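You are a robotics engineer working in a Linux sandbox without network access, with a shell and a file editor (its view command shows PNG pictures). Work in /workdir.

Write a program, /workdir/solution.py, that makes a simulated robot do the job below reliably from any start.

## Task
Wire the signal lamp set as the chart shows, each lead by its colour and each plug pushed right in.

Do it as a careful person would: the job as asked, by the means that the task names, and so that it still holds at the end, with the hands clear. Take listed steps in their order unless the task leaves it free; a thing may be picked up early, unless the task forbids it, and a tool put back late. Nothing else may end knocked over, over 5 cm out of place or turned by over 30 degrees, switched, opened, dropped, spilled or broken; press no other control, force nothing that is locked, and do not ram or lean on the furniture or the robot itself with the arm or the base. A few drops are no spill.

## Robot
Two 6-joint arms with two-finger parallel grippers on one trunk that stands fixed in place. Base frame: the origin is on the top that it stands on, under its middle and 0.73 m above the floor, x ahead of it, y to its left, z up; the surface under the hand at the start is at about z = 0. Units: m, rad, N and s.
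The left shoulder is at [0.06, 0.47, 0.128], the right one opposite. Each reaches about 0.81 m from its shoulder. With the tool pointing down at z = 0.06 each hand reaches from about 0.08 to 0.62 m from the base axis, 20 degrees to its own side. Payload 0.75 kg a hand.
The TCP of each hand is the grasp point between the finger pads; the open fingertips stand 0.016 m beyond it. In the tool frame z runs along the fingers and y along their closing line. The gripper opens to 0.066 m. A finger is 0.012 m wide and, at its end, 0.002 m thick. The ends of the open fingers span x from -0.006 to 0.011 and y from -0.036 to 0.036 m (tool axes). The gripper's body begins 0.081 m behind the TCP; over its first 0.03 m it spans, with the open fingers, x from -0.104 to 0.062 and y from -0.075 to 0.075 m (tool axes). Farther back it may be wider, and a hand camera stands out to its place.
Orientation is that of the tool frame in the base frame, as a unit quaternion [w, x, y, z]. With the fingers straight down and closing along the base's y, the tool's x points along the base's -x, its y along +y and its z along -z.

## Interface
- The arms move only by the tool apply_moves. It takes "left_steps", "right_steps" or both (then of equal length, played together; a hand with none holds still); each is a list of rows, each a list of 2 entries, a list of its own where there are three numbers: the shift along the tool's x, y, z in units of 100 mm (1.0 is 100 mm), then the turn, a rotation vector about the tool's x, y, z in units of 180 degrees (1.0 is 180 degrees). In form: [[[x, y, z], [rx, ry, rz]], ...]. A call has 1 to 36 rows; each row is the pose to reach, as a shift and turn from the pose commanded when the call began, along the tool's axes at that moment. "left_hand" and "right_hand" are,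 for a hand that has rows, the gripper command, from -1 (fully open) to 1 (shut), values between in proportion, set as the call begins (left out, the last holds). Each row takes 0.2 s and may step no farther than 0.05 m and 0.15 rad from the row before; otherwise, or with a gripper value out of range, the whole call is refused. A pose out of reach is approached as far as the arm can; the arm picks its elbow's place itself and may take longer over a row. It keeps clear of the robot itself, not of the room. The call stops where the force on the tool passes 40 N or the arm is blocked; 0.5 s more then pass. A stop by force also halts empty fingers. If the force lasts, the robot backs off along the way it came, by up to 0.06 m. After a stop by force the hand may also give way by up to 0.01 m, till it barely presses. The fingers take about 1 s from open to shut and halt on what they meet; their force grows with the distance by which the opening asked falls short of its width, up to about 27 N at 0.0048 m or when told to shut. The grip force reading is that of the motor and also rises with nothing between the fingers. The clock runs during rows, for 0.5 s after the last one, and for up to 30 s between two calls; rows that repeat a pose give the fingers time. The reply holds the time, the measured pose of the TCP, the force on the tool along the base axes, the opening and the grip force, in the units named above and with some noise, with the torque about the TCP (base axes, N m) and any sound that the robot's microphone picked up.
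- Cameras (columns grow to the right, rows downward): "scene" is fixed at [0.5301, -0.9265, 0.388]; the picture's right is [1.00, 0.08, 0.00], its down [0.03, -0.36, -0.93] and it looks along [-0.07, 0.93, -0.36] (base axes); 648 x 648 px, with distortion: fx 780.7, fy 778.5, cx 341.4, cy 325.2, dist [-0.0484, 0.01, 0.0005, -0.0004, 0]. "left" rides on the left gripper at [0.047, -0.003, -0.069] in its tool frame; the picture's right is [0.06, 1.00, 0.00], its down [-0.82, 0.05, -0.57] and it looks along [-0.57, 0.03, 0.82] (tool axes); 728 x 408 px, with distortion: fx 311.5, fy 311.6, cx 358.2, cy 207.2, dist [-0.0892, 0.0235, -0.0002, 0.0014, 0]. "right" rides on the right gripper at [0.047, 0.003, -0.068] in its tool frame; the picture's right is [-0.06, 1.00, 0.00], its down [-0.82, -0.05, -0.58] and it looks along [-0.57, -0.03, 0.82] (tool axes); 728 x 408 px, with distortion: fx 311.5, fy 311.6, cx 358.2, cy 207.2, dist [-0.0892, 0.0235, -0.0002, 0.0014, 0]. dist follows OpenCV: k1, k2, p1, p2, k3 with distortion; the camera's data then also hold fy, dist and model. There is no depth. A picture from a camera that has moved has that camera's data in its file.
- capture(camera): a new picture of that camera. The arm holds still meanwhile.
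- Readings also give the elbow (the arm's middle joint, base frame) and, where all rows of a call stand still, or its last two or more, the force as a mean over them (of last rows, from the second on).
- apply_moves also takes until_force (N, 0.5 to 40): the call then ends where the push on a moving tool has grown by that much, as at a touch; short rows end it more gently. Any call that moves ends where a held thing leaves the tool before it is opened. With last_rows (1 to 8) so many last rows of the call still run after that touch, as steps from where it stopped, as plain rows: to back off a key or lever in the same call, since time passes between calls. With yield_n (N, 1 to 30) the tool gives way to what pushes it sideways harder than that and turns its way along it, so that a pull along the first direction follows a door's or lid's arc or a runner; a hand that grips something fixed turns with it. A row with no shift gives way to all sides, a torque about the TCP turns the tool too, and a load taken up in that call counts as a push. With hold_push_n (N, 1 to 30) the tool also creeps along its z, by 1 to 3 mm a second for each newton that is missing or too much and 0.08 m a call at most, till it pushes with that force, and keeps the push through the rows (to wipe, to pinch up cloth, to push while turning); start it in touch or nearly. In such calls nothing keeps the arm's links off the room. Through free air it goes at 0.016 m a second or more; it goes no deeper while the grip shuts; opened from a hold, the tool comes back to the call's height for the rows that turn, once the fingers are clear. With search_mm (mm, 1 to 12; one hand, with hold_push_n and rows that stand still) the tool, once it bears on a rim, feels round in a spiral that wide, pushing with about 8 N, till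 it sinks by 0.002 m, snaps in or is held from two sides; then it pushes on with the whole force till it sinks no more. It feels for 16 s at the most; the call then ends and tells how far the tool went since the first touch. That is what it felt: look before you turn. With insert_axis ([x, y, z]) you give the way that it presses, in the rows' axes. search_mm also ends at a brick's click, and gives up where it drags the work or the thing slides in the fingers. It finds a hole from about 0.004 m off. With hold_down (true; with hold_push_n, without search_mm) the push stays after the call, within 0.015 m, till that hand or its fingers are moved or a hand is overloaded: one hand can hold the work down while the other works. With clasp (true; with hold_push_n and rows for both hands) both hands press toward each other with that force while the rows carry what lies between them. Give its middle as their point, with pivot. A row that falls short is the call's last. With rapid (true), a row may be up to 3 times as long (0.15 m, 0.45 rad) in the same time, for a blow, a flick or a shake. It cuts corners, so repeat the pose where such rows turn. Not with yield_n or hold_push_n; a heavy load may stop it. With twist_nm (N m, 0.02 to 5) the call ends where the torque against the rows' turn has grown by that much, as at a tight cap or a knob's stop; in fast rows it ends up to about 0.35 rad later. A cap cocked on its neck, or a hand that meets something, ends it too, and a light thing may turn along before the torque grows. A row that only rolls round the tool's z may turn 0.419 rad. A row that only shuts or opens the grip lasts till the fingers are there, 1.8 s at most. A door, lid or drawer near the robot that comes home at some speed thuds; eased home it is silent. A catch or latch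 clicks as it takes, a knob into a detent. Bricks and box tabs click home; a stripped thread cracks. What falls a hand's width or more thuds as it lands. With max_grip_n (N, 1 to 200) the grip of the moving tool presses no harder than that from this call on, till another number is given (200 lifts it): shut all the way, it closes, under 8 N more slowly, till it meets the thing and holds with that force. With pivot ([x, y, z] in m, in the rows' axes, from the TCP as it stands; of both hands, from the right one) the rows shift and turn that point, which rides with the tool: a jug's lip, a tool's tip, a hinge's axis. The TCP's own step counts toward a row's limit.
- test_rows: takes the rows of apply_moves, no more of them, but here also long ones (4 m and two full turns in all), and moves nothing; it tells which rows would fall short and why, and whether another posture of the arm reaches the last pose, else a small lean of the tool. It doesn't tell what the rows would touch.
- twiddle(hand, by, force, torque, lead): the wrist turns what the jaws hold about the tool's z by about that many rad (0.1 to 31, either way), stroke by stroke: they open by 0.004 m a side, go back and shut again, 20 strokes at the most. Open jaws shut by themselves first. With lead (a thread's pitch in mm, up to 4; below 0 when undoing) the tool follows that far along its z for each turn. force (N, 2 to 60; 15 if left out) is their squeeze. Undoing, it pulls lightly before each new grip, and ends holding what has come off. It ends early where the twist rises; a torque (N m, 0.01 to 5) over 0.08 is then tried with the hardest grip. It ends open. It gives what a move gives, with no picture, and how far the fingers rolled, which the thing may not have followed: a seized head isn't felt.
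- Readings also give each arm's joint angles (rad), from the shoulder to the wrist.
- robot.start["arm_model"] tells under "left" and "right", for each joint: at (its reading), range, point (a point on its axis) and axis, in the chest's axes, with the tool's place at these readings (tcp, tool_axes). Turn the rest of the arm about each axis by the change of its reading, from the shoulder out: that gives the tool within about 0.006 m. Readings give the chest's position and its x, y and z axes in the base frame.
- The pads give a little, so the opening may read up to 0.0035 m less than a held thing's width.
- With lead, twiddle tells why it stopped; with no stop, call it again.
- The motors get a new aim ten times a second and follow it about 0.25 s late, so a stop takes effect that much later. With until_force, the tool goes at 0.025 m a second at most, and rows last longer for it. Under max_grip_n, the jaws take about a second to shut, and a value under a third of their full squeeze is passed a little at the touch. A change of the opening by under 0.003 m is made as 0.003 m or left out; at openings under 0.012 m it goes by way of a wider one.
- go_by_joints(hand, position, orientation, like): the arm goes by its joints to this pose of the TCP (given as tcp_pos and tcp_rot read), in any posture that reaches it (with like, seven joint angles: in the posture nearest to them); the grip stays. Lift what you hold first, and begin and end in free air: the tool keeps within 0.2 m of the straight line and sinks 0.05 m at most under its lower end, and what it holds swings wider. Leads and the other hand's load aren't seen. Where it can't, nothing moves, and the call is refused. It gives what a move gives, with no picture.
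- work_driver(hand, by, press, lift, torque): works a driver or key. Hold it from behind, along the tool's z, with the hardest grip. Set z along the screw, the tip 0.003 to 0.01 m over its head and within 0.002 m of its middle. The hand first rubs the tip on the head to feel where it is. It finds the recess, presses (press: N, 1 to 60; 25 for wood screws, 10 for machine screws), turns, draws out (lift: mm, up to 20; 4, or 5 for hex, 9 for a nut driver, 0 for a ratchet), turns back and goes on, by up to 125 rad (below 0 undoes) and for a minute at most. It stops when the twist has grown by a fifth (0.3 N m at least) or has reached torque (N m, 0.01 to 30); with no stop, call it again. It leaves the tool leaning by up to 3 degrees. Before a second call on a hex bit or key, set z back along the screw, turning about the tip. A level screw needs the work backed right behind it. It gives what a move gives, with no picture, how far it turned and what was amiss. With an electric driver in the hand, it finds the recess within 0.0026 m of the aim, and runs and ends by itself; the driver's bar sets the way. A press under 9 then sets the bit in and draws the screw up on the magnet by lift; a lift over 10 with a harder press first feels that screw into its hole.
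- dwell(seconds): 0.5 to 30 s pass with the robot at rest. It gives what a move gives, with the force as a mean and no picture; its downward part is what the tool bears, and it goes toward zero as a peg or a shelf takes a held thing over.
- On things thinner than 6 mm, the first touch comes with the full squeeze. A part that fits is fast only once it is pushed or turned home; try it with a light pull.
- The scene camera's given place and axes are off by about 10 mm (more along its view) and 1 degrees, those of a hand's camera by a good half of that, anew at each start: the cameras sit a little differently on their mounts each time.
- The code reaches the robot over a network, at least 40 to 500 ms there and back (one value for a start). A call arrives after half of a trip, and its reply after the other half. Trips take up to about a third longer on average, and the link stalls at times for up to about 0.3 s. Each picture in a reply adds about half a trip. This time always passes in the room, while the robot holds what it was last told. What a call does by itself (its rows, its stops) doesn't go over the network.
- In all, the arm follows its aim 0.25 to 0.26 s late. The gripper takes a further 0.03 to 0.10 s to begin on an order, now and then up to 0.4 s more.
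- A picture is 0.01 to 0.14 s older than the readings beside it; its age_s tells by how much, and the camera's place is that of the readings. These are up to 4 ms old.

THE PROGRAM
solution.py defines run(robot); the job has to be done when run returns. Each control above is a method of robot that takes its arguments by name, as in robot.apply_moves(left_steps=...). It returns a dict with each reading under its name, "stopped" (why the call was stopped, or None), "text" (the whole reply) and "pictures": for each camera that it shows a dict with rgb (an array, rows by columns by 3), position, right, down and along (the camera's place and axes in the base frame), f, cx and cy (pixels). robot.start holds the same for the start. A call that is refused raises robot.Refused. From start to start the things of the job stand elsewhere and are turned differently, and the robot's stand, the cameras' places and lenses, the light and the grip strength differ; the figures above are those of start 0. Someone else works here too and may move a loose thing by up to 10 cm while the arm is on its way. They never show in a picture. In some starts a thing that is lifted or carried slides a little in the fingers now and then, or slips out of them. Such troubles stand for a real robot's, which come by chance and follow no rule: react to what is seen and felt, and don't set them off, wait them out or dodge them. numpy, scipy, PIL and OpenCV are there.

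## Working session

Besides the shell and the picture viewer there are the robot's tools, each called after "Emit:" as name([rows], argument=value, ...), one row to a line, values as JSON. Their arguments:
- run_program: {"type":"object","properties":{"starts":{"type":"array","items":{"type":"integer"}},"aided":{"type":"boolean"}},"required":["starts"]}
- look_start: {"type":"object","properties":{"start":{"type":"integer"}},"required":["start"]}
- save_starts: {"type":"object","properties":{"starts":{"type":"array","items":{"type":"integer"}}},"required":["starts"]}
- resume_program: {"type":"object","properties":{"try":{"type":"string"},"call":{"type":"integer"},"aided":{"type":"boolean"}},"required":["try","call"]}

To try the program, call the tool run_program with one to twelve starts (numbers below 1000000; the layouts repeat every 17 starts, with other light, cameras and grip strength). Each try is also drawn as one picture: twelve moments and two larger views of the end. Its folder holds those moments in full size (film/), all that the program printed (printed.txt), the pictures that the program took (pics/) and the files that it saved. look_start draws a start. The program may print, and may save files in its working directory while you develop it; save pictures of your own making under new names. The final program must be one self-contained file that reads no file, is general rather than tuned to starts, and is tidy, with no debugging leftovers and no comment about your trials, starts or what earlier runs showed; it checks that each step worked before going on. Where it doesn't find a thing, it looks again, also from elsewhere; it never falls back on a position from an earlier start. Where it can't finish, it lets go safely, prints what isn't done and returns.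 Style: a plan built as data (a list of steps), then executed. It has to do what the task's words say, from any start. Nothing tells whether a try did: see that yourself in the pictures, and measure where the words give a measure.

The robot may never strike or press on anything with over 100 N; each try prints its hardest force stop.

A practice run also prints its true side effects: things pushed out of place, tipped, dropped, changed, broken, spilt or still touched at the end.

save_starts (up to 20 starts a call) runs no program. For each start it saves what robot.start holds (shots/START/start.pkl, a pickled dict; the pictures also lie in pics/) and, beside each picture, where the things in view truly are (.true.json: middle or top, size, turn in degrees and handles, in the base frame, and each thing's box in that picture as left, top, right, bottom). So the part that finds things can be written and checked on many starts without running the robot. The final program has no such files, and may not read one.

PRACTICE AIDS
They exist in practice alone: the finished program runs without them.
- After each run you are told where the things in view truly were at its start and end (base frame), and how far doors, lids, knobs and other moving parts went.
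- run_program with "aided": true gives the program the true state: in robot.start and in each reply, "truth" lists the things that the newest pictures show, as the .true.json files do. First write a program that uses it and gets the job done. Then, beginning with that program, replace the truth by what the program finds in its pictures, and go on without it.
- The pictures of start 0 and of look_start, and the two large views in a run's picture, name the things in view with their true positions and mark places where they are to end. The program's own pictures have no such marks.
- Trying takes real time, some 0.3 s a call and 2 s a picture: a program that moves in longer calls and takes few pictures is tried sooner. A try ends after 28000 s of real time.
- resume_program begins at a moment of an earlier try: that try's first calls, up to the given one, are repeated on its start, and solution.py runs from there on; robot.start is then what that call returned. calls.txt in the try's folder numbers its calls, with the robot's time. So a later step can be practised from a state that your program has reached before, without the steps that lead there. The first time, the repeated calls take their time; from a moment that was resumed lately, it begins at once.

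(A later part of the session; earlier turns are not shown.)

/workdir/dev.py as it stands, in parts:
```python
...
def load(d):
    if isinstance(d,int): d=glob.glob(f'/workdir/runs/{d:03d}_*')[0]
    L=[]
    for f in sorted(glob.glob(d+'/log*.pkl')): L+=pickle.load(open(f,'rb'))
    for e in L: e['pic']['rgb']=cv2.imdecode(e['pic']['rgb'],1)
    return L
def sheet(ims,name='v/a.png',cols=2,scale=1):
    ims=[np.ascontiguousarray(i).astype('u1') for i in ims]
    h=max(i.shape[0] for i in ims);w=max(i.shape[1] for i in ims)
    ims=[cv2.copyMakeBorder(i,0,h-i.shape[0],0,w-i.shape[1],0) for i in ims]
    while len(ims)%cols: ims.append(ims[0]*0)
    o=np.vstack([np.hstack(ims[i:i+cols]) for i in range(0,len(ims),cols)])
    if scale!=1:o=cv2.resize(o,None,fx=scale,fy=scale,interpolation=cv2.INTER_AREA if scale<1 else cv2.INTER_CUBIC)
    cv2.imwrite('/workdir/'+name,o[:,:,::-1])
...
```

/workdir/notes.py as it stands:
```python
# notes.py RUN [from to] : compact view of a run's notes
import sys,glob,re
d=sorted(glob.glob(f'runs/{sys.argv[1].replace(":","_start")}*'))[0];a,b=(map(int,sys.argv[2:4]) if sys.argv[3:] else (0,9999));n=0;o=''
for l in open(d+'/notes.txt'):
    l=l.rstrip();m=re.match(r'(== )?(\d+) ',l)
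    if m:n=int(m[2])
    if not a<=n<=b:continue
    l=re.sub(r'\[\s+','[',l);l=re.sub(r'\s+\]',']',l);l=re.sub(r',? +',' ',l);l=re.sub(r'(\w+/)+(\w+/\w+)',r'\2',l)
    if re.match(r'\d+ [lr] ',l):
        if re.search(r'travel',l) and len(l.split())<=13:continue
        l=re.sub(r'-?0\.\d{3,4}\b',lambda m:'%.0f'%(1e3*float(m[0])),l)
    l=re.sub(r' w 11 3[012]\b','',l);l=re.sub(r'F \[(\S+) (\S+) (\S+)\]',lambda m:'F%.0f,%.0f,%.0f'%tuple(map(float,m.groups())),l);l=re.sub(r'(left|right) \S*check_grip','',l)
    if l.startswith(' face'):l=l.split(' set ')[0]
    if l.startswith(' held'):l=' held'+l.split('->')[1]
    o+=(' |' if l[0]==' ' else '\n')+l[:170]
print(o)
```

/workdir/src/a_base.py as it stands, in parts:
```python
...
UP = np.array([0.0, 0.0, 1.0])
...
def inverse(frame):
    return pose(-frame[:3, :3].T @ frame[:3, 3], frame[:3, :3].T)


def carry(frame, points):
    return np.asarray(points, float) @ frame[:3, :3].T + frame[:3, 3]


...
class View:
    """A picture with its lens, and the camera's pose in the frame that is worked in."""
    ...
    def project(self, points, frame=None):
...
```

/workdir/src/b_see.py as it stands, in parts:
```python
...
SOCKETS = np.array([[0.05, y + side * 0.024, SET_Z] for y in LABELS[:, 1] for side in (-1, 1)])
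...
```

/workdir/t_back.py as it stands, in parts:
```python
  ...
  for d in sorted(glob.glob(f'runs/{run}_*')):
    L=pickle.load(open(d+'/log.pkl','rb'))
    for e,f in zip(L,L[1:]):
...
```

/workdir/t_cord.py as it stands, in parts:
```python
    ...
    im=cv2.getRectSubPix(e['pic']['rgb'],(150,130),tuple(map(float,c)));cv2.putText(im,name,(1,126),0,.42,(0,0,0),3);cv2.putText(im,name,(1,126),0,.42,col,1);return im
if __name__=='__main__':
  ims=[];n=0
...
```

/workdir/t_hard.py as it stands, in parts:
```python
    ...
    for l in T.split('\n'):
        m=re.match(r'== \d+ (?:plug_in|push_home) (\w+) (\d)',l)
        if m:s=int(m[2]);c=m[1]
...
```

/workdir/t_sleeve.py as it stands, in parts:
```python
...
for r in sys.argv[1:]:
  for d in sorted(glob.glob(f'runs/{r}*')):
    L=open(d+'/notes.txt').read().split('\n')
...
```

```bash
cd /workdir && cat dev.py; for a in "124 229 286" "125 400 470" "129 223 280"; do set -- $a; python notes.py 040:$1 $2 $3 | grep -A40 "plug_in" | cut -c1-150 | grep -v "scene\|park\|bring"| head -32; done
```

```text
import glob,pickle,sys,json
for f in sorted(glob.glob('/workdir/src/[a-w]_*.py')): exec(open(f).read())
np.set_printoptions(precision=4,suppress=True,linewidth=200)
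def load(d):
    if isinstance(d,int): d=glob.glob(f'/workdir/runs/{d:03d}_*')[0]
    L=[]
    for f in sorted(glob.glob(d+'/log*.pkl')): L+=pickle.load(open(f,'rb'))
    for e in L: e['pic']['rgb']=cv2.imdecode(e['pic']['rgb'],1)
    return L
def sheet(ims,name='v/a.png',cols=2,scale=1):
    ims=[np.ascontiguousarray(i).astype('u1') for i in ims]
    h=max(i.shape[0] for i in ims);w=max(i.shape[1] for i in ims)
    ims=[cv2.copyMakeBorder(i,0,h-i.shape[0],0,w-i.shape[1],0) for i in ims]
    while len(ims)%cols: ims.append(ims[0]*0)
    o=np.vstack([np.hstack(ims[i:i+cols]) for i in range(0,len(ims),cols)])
    if scale!=1:o=cv2.resize(o,None,fx=scale,fy=scale,interpolation=cv2.INTER_AREA if scale<1 else cv2.INTER_CUBIC)
    cv2.imwrite('/workdir/'+name,o[:,:,::-1])
def draw(im,v,plug,z=1,col=(0,255,0)):
    (p,n),seen,fits,_=plug.dbg
    for a,b,s,f in zip(p,n,seen,fits):cv2.line(im,tuple(((a+.5)*z-.5).clip(-99,9999).round().astype(int)),tuple(((a+.5)*z-.5+4*b).clip(-99,9999).round().astype(int)),col if f else (255,0,255) if s else (0,0,255))
def crop(v,plug,z=3,w=110,h=140):
    im=cv2.resize(v.rgb,None,fx=z,fy=z,interpolation=cv2.INTER_CUBIC).clip(0,255).astype('u1');draw(im,v,plug,z)
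    c=v.project(plug.at(.027));return cv2.getRectSubPix(im,(int(w*z),int(h*z)),tuple(float(round(x*z)) for x in c))
def things(s):
    T={}
    for f in glob.glob(f'/workdir/shots/{s%17}/pics/*.true.json'):
        for t in json.load(open(f))['things']: T[t['name']]=t
    return T
def frame_of(t): return pose([*t['centre'][:2],0],turn([0,0,np.radians(t['yaw']-90)]))
def shot(s): return pickle.load(open(f'/workdir/shots/{s}/start.pkl','rb'))
def dots(v,pts,im=None,col=(0,255,0)):
    im=v.rgb.clip(0,255).astype('u1') if im is None else im
    for p in v.project(pts):cv2.circle(im,tuple(p.clip(-9,999).round().astype(int)),0,col,-1)
    return im
def angle_between(a, b):
    return np.degrees(np.arccos(np.clip(unit(a) @ unit(b), -1, 1)))


def wrap(degrees):
    return (degrees + 180) % 360 - 180


== 252 plug_in yellow 4
255 l plug_in/hover 10 [508 29 94] F7,-7,-1 w 11 33
256 PIC 64 left plug_in/hover | held 36.9@39 d1.3 s0.87 | face 49/4 [1.3 -0.4 -1.8]
257 l plug_in/hover 4 [508 17 89] F-0,2,1 w 11 33
258 PIC 65 left plug_in/hover | held 36.9@39 d1.3 s0.87 | face 51/3 [-0.4 0.4 0.4] | corded [] tilt 0
259 l enter/shift 7 [509 14 81] F-5,6,-2 w 11 33 | off [1.5 -2.6 -0.1]
260 l settle/shift 7 [509 14 77] F2,-0,2 w 11 33 | off [0.5 -0.2 -0.2]
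261 l enter/shove 3 [507 16 74] F2,-4,1 w 11 33 | 2N [-1.2 1.1 -1.]
262 l enter/shove 3 [507 15 73] F-1,1,1 w 11 33 | 2N [-1. 0.7 -2.4]
263 l enter/shove 3 [507 15 71] F-2,3,4 w 11 33 | 4N [-0.9 0.5 -4.4]
264 PIC 66 left plug_in/enter | held 35.6@31 d3.8 s0.76 | face 59/1 [-0.4 0.2 1.] | entered True
265 l press_in/shove 3 [507 15 70] F4,-5,5 w 11 33 | 7N [0.1 0.2 30.5]
266 l press_in/shove 3 [507 15 66] F4,-5,7 w 11 33 | 9N [-0.6 0.5 26.1]
267 l press_in/shove 3 [507 16 63] F-1,1,13 w 11 33 | 11N [-0.6 0.7 23.8]
268 l press_in/shove 3 [507 15 63] F-3,4,16 w 11 33 | 13N [-0.4 0.6 23.]
269 l press_in/let_up 2 [507 15 62] F2,-2,-1 w 11 33
270 l let_go/grip 1 [507 18 61] F-2,2,-2 w 20 0
== 270 push_home yellow 4
271 l take_sleeve/shift 7 [505 18 81] F6,-8,-1 w 20 0 | off [-0.7 2.3 -1.6]
272 l settle/shift 7 [506 16 83] F-5,5,-1 w 20 0 | off [0.2 1. -0.]
273 l take_sleeve/grip 1 [506 16 82] F-4,6,-1 w 5 33
274 l press_in/shove 3 [505 16 83] F-2,2,13 w 5 34 | 13N [-0.3 0.5 43.6]
275 l press_in/shove 3 [505 16 83] F1,-1,18 w 5 33 | 17N [-0.3 0.7 43.3]
276 l press_in/shove 3 [505 16 82] F-1,4,21 w 5 33 | 20N [-0.5 0.8 42.9]
277 l press_in/shove 3 [505 16 82] F-3,5,22 w 5 33 | 23N [-0.6 1. 42.9]
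278 l press_in/shove 3 [505 16 82] F-0,2,24 w 5 33 | 24N [-0. 0.4 42.7]
279 l press_in/shove 3 [505 16 82] F-3,6,24 w 5 33 | 25N [-1.1 1.7 42.5]
280 l press_in/shove 3 [505 16 82] F-4,7,26 w 5 33 | 27N [-0.2 0.9 42.4]
281 l press_in/shove 3 [505 16 82] F4,-4,29 w 5 33 heard: snap | 27N [0.3 0.2 42.1]
282 l press_in/shove 3 [505 16 82] F-5,8,30 w 5 33 | 32N [-0.7 1.5 42.3]
283 l press_in/let_up 4 [504 15 83] F1,1,-4 w 5 34
284 l let_go/grip 1 [506 15 84] F3,-4,-0 w 20 0
== 423 plug_in blue 5
426 l plug_in/hover 11 [481 24 107] F6,-7,-0 w 11 25
427 PIC 100 left plug_in/hover | held 40.6@32 d1.1 s1.00 | face 67/7 [0.3 0.5 -0.]
428 l plug_in/hover 4 [479 24 97] F-5,7,1 w 11 26
429 PIC 101 left plug_in/hover | held 41.2@39 d-1.4 s0.91 | face 67/13 [0.2 0.2 0.6] | corded ['red' 'yellow'] tilt 8
430 l work_through/plug_in 8 [476 20 125] F-4,6,-1 w 11 25
431 l plug_in/hover 5 [480 25 109] F1,-1,2 w 11 26
432 PIC 102 left plug_in/hover | held 40.5@32 d1.3 s1.00 | face 60/3 [0. 0.1 0.2]
433 l plug_in/hover 4 [478 23 95] F-4,5,-1 w 11 25
434 PIC 103 left plug_in/hover | held 40.5@32 d1.3 s1.00 | face 76/10 [-0.4 0.2 0.6] | corded ['red'] tilt 1
435 l work_through/plug_in 8 [481 17 136] F-6,7,-2 w 11 25
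436 l plug_in/hover 6 [482 23 109] F6,-8,-1 w 11 25
437 PIC 104 left plug_in/hover | held 40.5@32 d1.3 s1.00 | face 66/7 [-0. 0.1 -0.5]
438 l plug_in/hover 4 [480 22 97] F-1,2,1 w 11 25
439 PIC 105 left plug_in/hover | held 40.5@32 d1.3 s1.00 | face 70/7 [0.2 0.2 0.2] | corded ['red' 'yellow'] tilt 0
440 l work_through/plug_in 7 [481 21 125] F-6,7,-1 w 11 25
441 l plug_in/hover 4 [482 22 108] F5,-8,0 w 11 25
442 PIC 106 left plug_in/hover | held 40.5@32 d1.3 s1.00 | face 67/5 [0.2 -0.6 -0.2]
443 l plug_in/hover 3 [482 23 101] F1,-1,2 w 11 25
444 PIC 107 left plug_in/hover | held 40.5@32 d1.3 s1.00 | face 66/5 [0.1 0.2 0.2] | corded ['yellow'] tilt 0
445 l work_through/plug_in 7 [477 18 114] F-6,8,-1 w 11 25
446 l plug_in/hover 4 [484 23 109] F6,-8,0 w 11 25
447 PIC 108 left plug_in/hover | held 40.5@32 d1.3 s1.00 | face 68/5 [0.4 -0.2 -0.]
448 l plug_in/hover 4 [481 22 99] F2,-1,2 w 11 25
449 PIC 109 left plug_in/hover | held 40.5@32 d1.3 s1.00 | face 67/6 [-0.3 0.1 0.1] | corded ['red' 'yellow'] tilt 1
450 l enter/shift 7 [481 0.02 92] F-5,7,-0 w 11 25 | off [0.6 1.1 -0.7]
451 l settle/shift 7 [481 15 89] F-1,0,0 w 11 25 | off [0.2 -1.9 0.1]
452 l settle/shift 7 [481 18 88] F4,-6,0 w 11 25 | off [-0.1 1. -1.5]
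453 l enter/shove 3 [480 17 87] F2,-2,2 w 11 25 | 2N [-1.1 0.5 0.4]
454 l enter/shove 3 [480 18 86] F-4,2,2 w 11 25 | 2N [-1.4 1. -0.6]
455 l enter/shove 3 [480 17 86] F-5,4,4 w 11 25 | 4N [-1.1 0.8 -1.5]
456 l enter/shove 3 [480 17 82] F-2,2,3 w 11 25 | 6N [-0.8 0.6 -5.5]
== 246 plug_in yellow 4
249 l plug_in/hover 11 [498 -7 103] F9,-9,1 w 11 33
250 PIC 60 left plug_in/hover | held 36.1@27 d0.7 s0.97 | face 82/5 [-0.1 1.4 0.9]
251 l plug_in/hover 3 [499 -16 102] F-7,8,-2 w 11 33
252 PIC 61 left plug_in/hover | held 36.1@27 d0.7 s0.97 | face 74/8 [-0.2 0.2 -0.2] | corded ['yellow'] tilt 1
253 l work_through/plug_in 13 [477 -21 112] F5,-4,1 w 11 33
254 l plug_in/hover 5 [495 -0.01 106] F-7,7,-1 w 11 33
255 PIC 62 left plug_in/hover | held 36.1@27 d0.7 s0.97 | face 76/12 [0. -0.1 -0.2]
256 l plug_in/hover 3 [500 -14 101] F-6,8,-1 w 11 33
257 PIC 63 left plug_in/hover | held 36.0@26 d0.8 s0.98 | face 70/10 [-0.1 0.3 -0.1] | corded [] tilt 1
258 l enter/shift 7 [499 -18 97] F-1,0,1 w 11 33 | off [2.2 -1.3 4.]
259 l settle/shift 7 [496 -18 88] F-4,4,0 w 11 33 | off [-0.9 0.7 -1.8]
260 l settle/shift 7 [497 -20 87] F5,-5,6 w 11 33 | off [0.8 -1.5 -2.2]
261 l enter/shove 3 [495 -18 84] F6,-5,1 w 11 33 | 2N [-2.2 1.6 -3.8]
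262 PIC 64 left plug_in/enter | held 35.0@20 d1.5 s0.95 | face 49/19 [-0.2 0.5 0.9] | entered True
263 l press_in/shove 3 [495 -18 78] F-5,5,7 w 11 33 | 7N [-2.1 1. 25.8]
264 l press_in/shove 3 [496 -18 76] F-6,6,11 w 11 33 | 9N [-1.7 0.7 23.4]
265 l press_in/shove 3 [496 -19 74] F-4,4,12 w 11 33 | 11N [-1.1 0.2 21.7]
266 l press_in/shove 3 [496 -19 72] F-3,2,14 w 11 33 | 13N [-1. 0.3 20.1]
267 l press_in/let_up 2 [496 -19 74] F2,-1,-1 w 11 33
268 l let_go/grip 1 [494 -16 68] F7,-7,1 w 20 0
== 268 push_home yellow 4
269 l take_sleeve/shift 7 [495 -17 96] F2,-3,-1 w 20 0 | off [-1.6 1.3 -0.3]
270 l settle/shift 7 [495 -18 96] F-2,2,-0 w 20 0 | off [-1.1 0.5 -0.4]
271 l take_sleeve/grip 1 [496 -19 93] F5,-6,3 w 5 33
272 l press_in/shove 3 [496 -19 91] F-3,4,14 w 5 33 | 13N [-0.4 0.5 38.7]
273 l press_in/shove 3 [497 -18 91] F-1,2,19 w 5 33 | 17N [0.3 1. 38.4]
274 l press_in/shove 3 [497 -18 91] F-5,5,22 w 5 33 | 20N [0.3 1. 38.3]
275 l press_in/shove 3 [497 -19 90] F-7,8,22 w 5 33 heard: snap | 23N [0.3 1. 37.9]
276 l press_in/shove 3 [496 -18 87] F-6,8,27 w 6 33 | 28N [-0.3 2.1 34.6]
277 l press_in/let_up 3 [496 -18 89] F2,-3,5 w 6 33
278 l let_go/grip 1 [496 -18 84] F7,-7,1 w 20 0
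```

```bash
cd /workdir && cat > z3.py <<'E'
# usage: z3.py "RUN:start socket i j k" "..." : crops round sockets, one row for each
from dev import *
ims=[];C=5
for arg in sys.argv[1:]:
    a=arg.split();d=sorted(glob.glob(f'runs/{a[0].replace(":","_start")}*'))[0];L=load(d);k=int(a[1])
    for i in map(int,a[2:]):
        e=L[i]
        if e['cam']=='scene': continue
        v=View(e['pic'],e['tool']@e['mount']);p=carry(e['set'],SOCKETS[k])+.01*UP;c=v.project(p);z=carry(inverse(v.frame),p)[2]
        s=int(.085*311/z);im=cv2.resize(cv2.getRectSubPix(e['pic']['rgb'],(s,s),tuple(map(float,c))),(300,300),interpolation=cv2.INTER_CUBIC);cv2.putText(im,'%s %d'%(a[0],i),(3,295),0,.6,(0,255,0),2);ims.append(im)
    while len(ims)%C: ims.append(ims[0]*0)
sheet(ims,cols=C)
E
python z3.py "040:124 4 64 65 66 -1" "040:129 4 61 62 63 64 -1" "040:125 5 100 101 103 105 107 109 110 -1"
```

```text
(no output)
```

View /workdir/v/a.png

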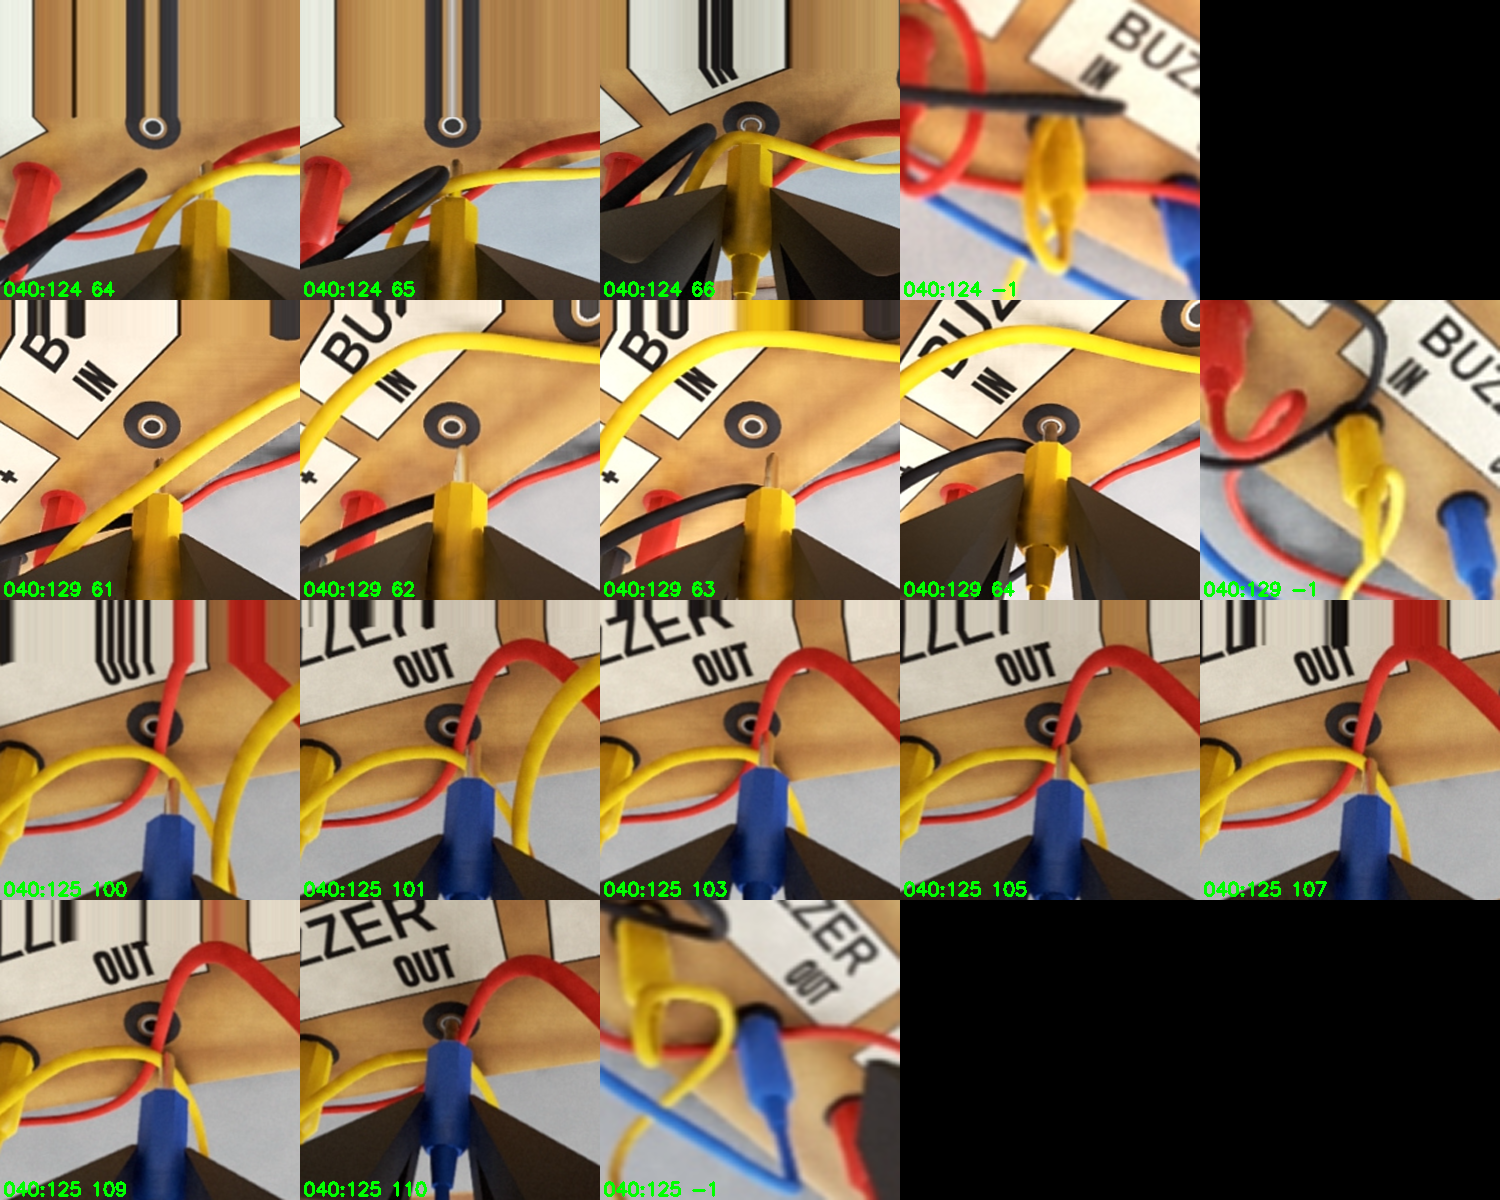

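```bash
cd /workdir; ls runs/040_start124 runs/040_start124/film; grep -c snap runs/034_start130/notes.txt; grep "heard" runs/034_start130/notes.txt | cut -c1-140; tail -3 runs/040_start124/printed.txt | cut -c1-300; grep -h "heard" runs/0[34]*/notes.txt | sed 's/.*heard/heard/' | sort | uniq -c
```

```text
runs/040_start124:
calls.txt
film
film.png
log.pkl
moves.pkl
notes.txt
pics
printed.txt
solution.py
states.pkl

runs/040_start124/film:
00_0s.png
01_56s.png
02_102s.png
03_145s.png
04_230s.png
05_305s.png
06_452s.png
07_588s.png
08_722s.png
09_783s.png
10_902s.png
11_977s.png
10
124 l work_through/push_home/press_in/shove 3 [0.5163, 0.1683, 0.0869] F [-1.6, -0.4, 16.4] w 0.0048 33 heard: snap
177 r work_through/push_home/press_in/shove 3 [0.4901, -0.0384, 0.0889] F [0.7, 2.6, 16.4] w 0.0048 33 heard: snap
229 r work_through/push_home/press_in/shove 3 [0.4854, -0.0918, 0.0811] F [-2.8, -1.4, 19.6] w 0.0108 33 heard: snap
304 l work_through/push_home/press_in/shove 3 [0.5019, 0.0732, 0.0815] F [1.3, -1.5, 22.3] w 0.0048 33 heard: snap
363 l work_through/plug_in/press_in/shove 3 [0.5226, 0.2169, 0.073] F [-2.7, -0.5, 11.5] w 0.0108 33 heard: snap
415 r work_through/push_home/press_in/shove 3 [0.477, -0.1352, 0.0861] F [-2.2, -0.7, 19.1] w 0.0051 33 heard: snap
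469 l work_through/push_home/press_in/shove 3 [0.5064, 0.1205, 0.0805] F [-3.7, 3.9, 24.8] w 0.0051 33 heard: snap
All plugs are in and have snapped home.
home {0, 1, 2, 3, 4, 5, 6, 7} filled 8 pics 110
    237 heard: snap
      3 heard: thud
```

View /workdir/runs/040_start125/film.png

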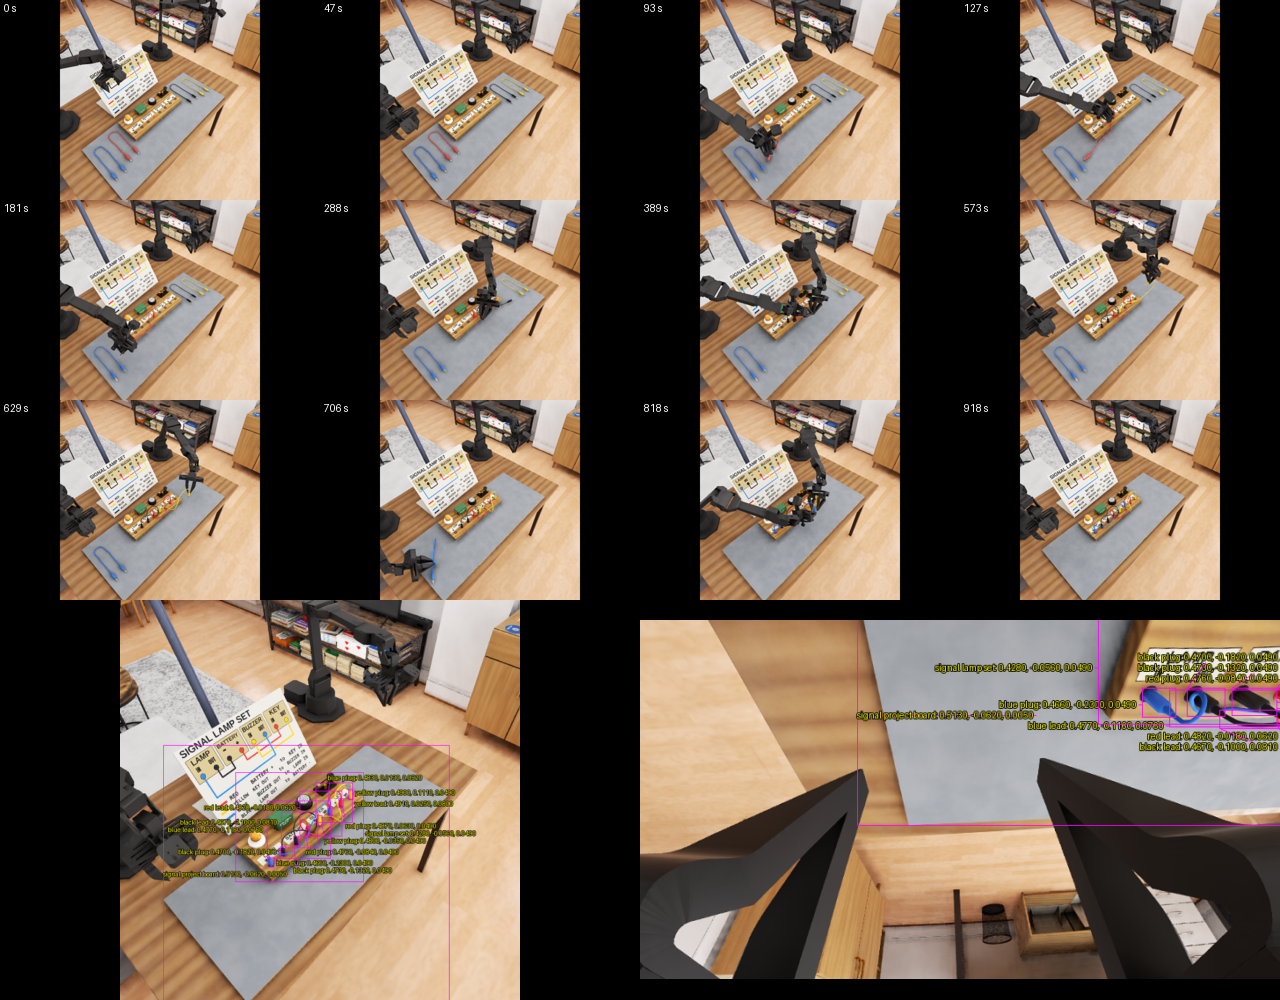

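```bash
cd /workdir && cat > mkset.py <<'E'
# collects all hover/enter pictures into entries.pkl
from dev import *
import re
out=[]
for r in sys.argv[1:]:
  for d in sorted(glob.glob(f'runs/{r}*')):
    L=pickle.load(open(d+'/log.pkl','rb'))
    T=re.sub(r'\n   ',' | ',open(d+'/notes.txt').read())
    for l in T.split('\n'):
        m=re.match(r'== \d+ (?:plug_in|push_home) (\w+) (\d)',l)
        if m:s=int(m[2]);c=m[1]
        if 'PIC' in l and ('enter' in l or 'hover' in l) and 'scene' not in l:
            i=int(l.split()[2]);e=L[i];e.update(run=d[6:8]+':'+d[14:],i=i,socket=s,colour=c,kind='enter' if '/enter' in l else 'low' if 'corded' in l else 'high',line=l,truth=None);out.append(e)
pickle.dump(out,open('entries.pkl','wb'));print(len(out))
E
python mkset.py 026 027 028 033 034 040
cat > show.py <<'E'
# show.py "python condition on e" [size cols]
from dev import *
E=pickle.load(open('entries.pkl','rb'))
def tile(e,S=195,mm=.075):
    rgb=cv2.imdecode(e['pic']['rgb'],1);v=View(dict(e['pic'],rgb=rgb),e['tool']@e['mount']);p=carry(e['set'],SOCKETS[e['socket']])+.01*UP;c=v.project(p);z=carry(inverse(v.frame),p)[2];s=int(mm*311/z)
    im=cv2.resize(cv2.getRectSubPix(cv2.copyMakeBorder(rgb,1,1,1,1,0),(s,s),tuple(map(float,c+1))),(S,S),interpolation=cv2.INTER_AREA);cv2.putText(im,'%s s%d #%d'%(e['run'],e['socket'],e['i']),(3,S-5),0,.5,(0,255,0),2);return im
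if __name__=='__main__':
    for k,e in enumerate(E):
        e['last']=k+1==len(E) or (E[k+1]['run'],E[k+1]['socket'])!=(e['run'],e['socket']);e['first']=(E[k-1]['run'],E[k-1]['socket'])!=(e['run'],e['socket'])
    ims=[tile(e,int(sys.argv[2]) if sys.argv[2:] else 195) for e in E if eval(sys.argv[1],dict(e))];print(len(ims));sheet(ims,cols=int(sys.argv[3]) if sys.argv[3:] else 8)
E
python show.py "last and socket==5" 190 8
```

```text
1751
56
```

View /workdir/v/a.png

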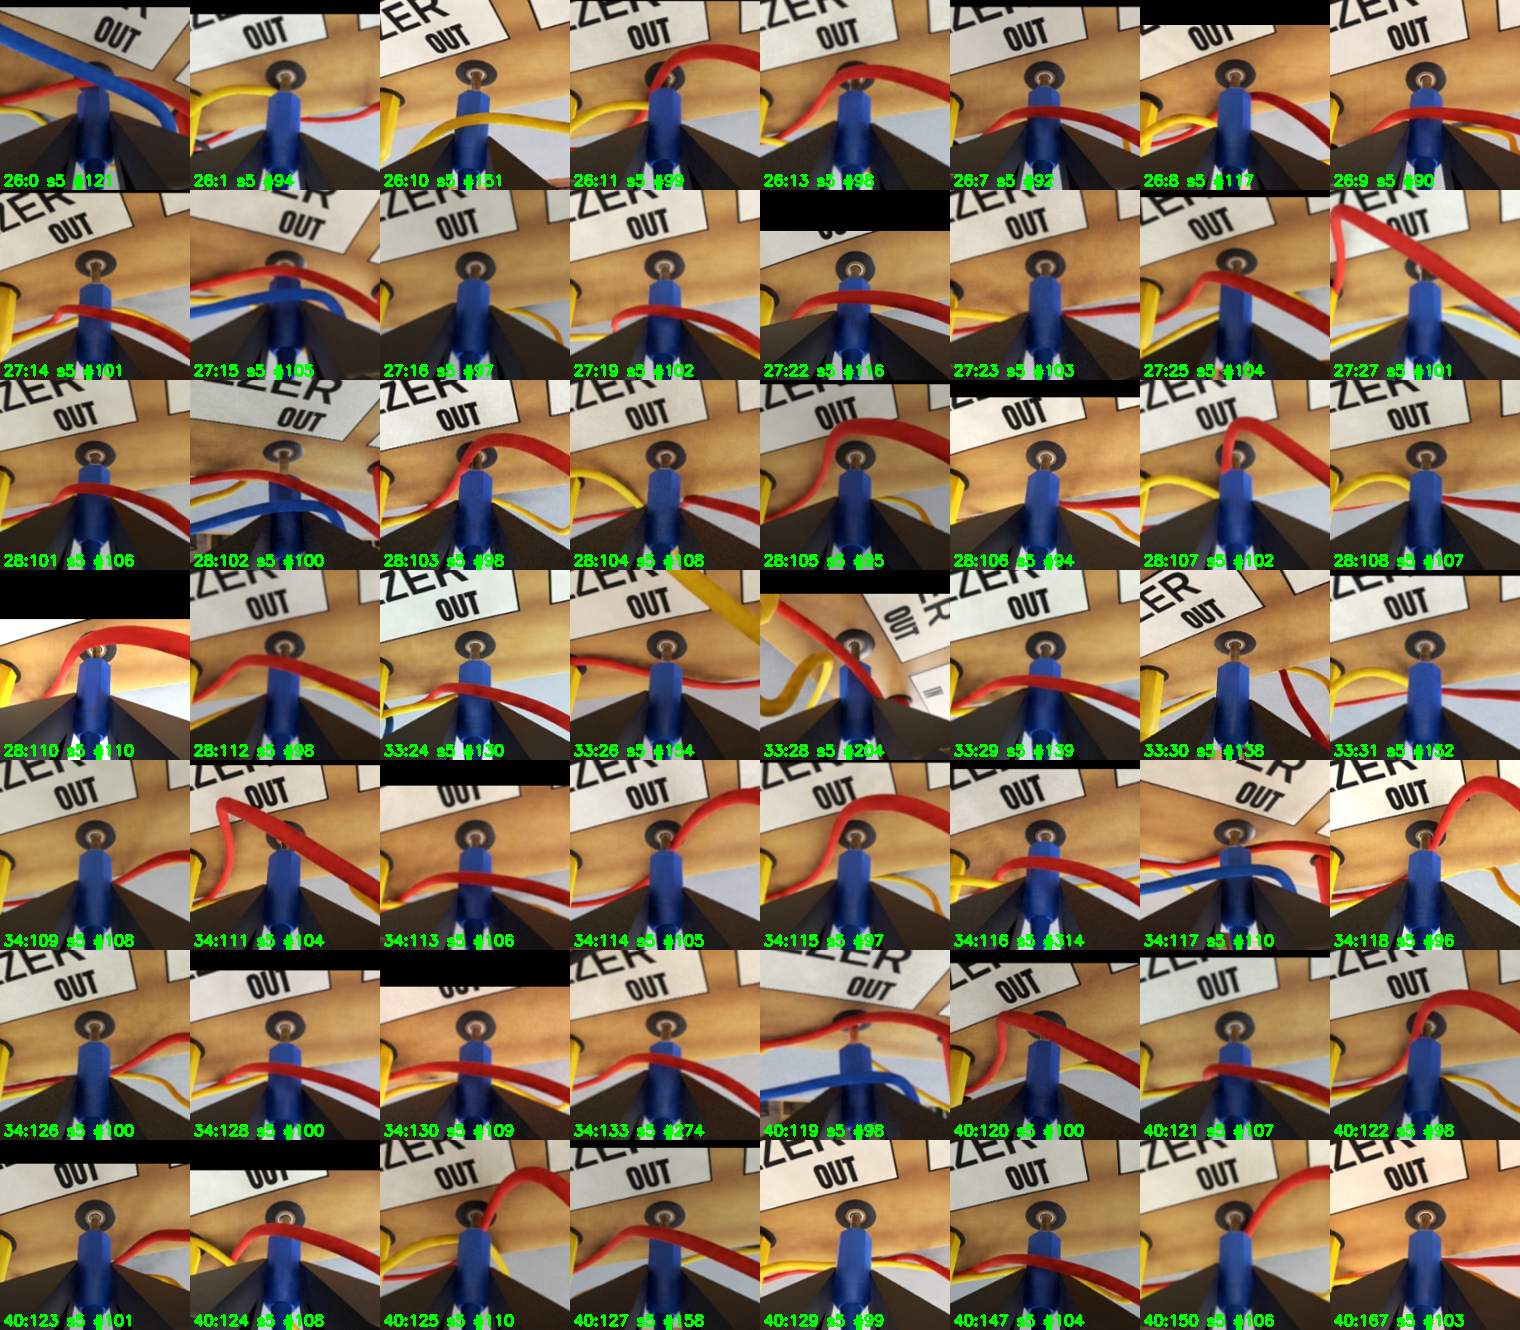

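```bash
cd /workdir && python show.py "last and socket==4" 190 8
```

```text
56
```

View /workdir/v/a.png

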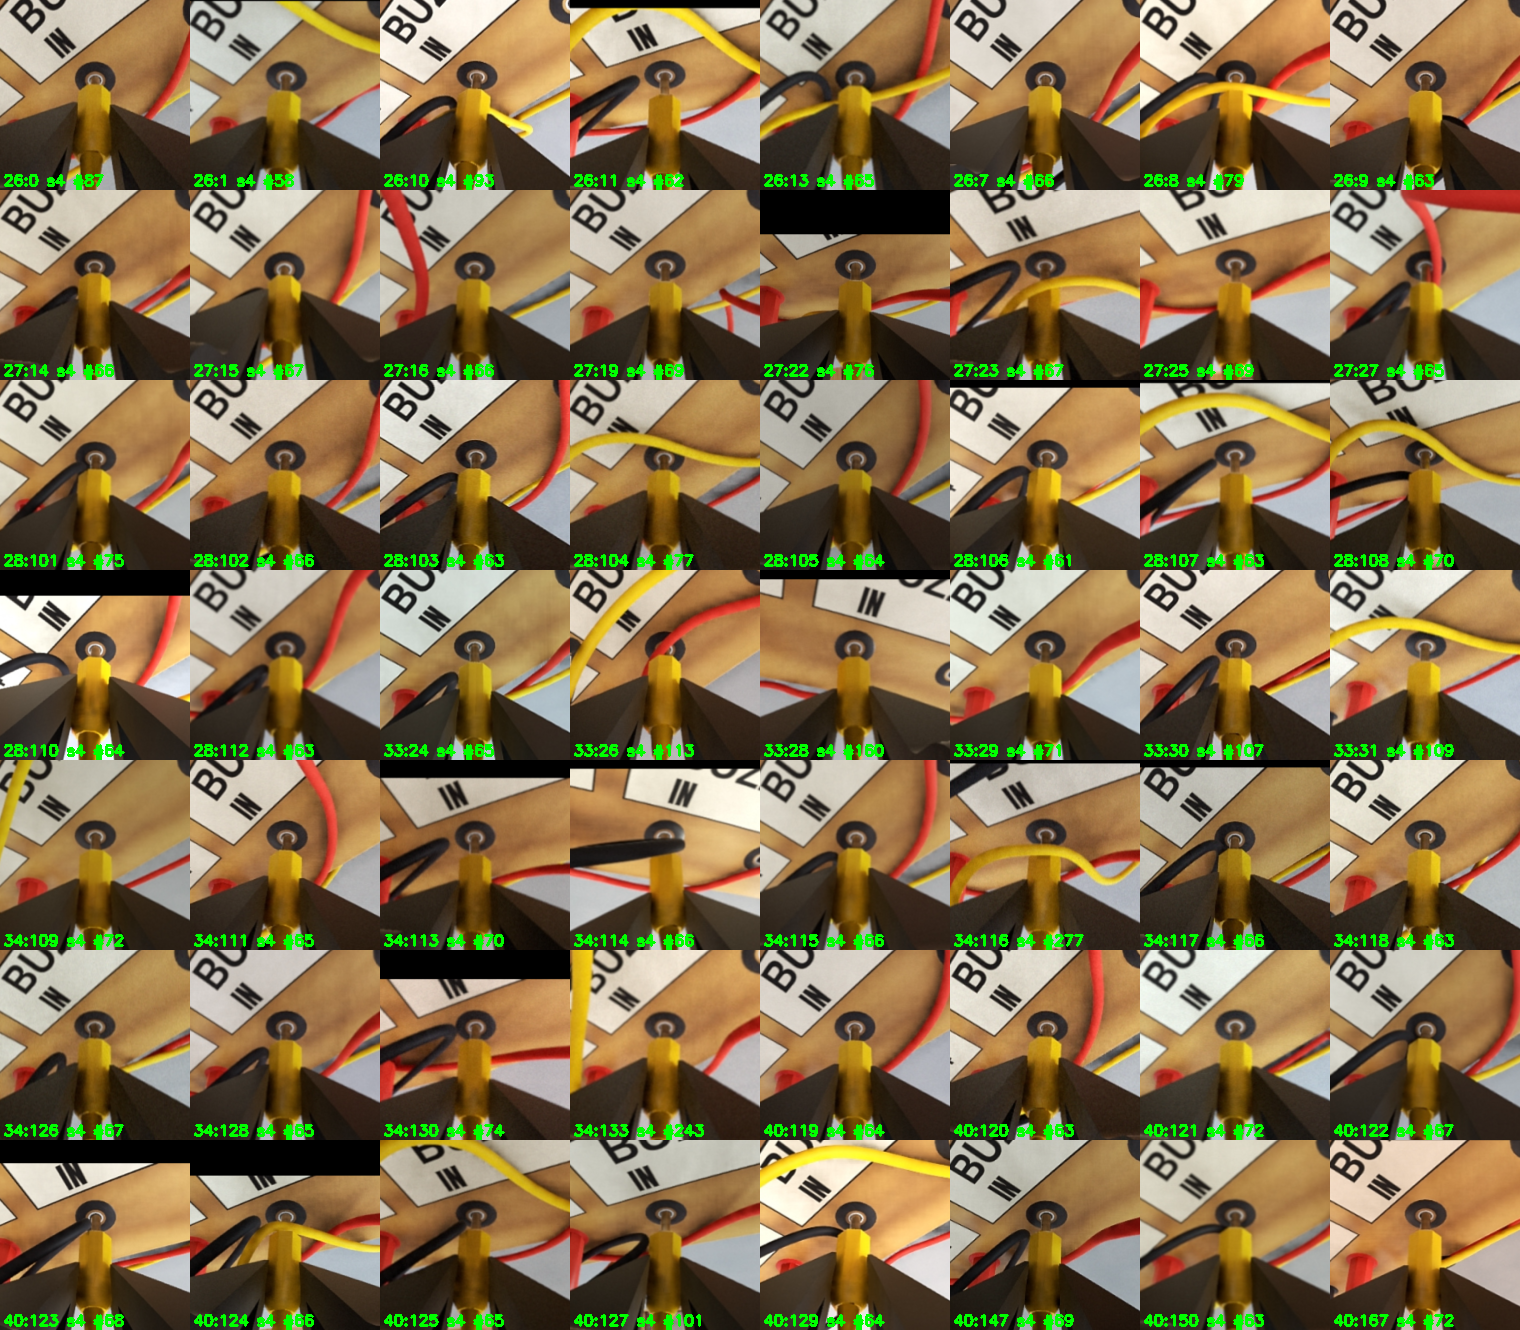

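```bash
cd /workdir; python show.py "first and socket in (3,0,7) and run[:2] in ('34','40')" 150 9; cat old/x_film.py strip.py pics.py
```

```text
72
_play=Hand.play;FILM=[True]
def play(h,commands,width=None,**o):
    t=tag()
    if FILM[0] and h.side==FSIDE and len(commands)>8 and not o:
        for i in range(0,len(commands),FSTEP):
            _play(h,commands[i:i+FSTEP],width);h.robot.capture(camera='scene')
    else:_play(h,commands,width,**o)
Hand.play=play;FSIDE='left';FSTEP=4
def main(robot):
    j=Job(robot);j.make_upright('black',2)
# strip.py RUN:start x y z size [cols] : crops of all scene pictures
from dev import *
d=sorted(glob.glob(f'runs/{sys.argv[1].replace(":","_start")}*'))[0];L=load(d);ims=[];s=int(sys.argv[5]);cols=int((sys.argv[6:]+[5])[0])
for i,e in enumerate(L):
    if e['cam']!='scene':continue
    c=View(e['pic']).project(np.array(sys.argv[2:5],float));im=cv2.resize(cv2.getRectSubPix(e['pic']['rgb'],(s,s*3//4),tuple(map(float,c))),(1500//cols,1125//cols),interpolation=cv2.INTER_CUBIC)
    cv2.putText(im,'%d %s'%(i,e['tag'].split('/')[-1]),(3,1125//cols-5),0,.5,(0,255,0),2);ims.append(im)
sheet(ims[:4*cols],cols=cols)
from dev import *
d=sorted(glob.glob(f'runs/{sys.argv[1].replace(":","_start")}*'))[0];L=load(d);ims=[];I=[int(i) for i in sys.argv[2:] if i[0]!='x'];sc=[float(i[1:]) for i in sys.argv[2:] if i[0]=='x']
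for i in I:
    e=L[i];im=e['pic']['rgb'].copy()
    if e['cam']=='scene': im=cv2.resize(im,(408,408),interpolation=cv2.INTER_AREA)
    cv2.putText(im,'%d %s'%(i,e['tag']),(5,400),0,.7,(0,255,0),2);ims.append(im)
sheet(ims,cols=2 if len(I)<5 else 3,scale=sc[0] if sc else .6)
```

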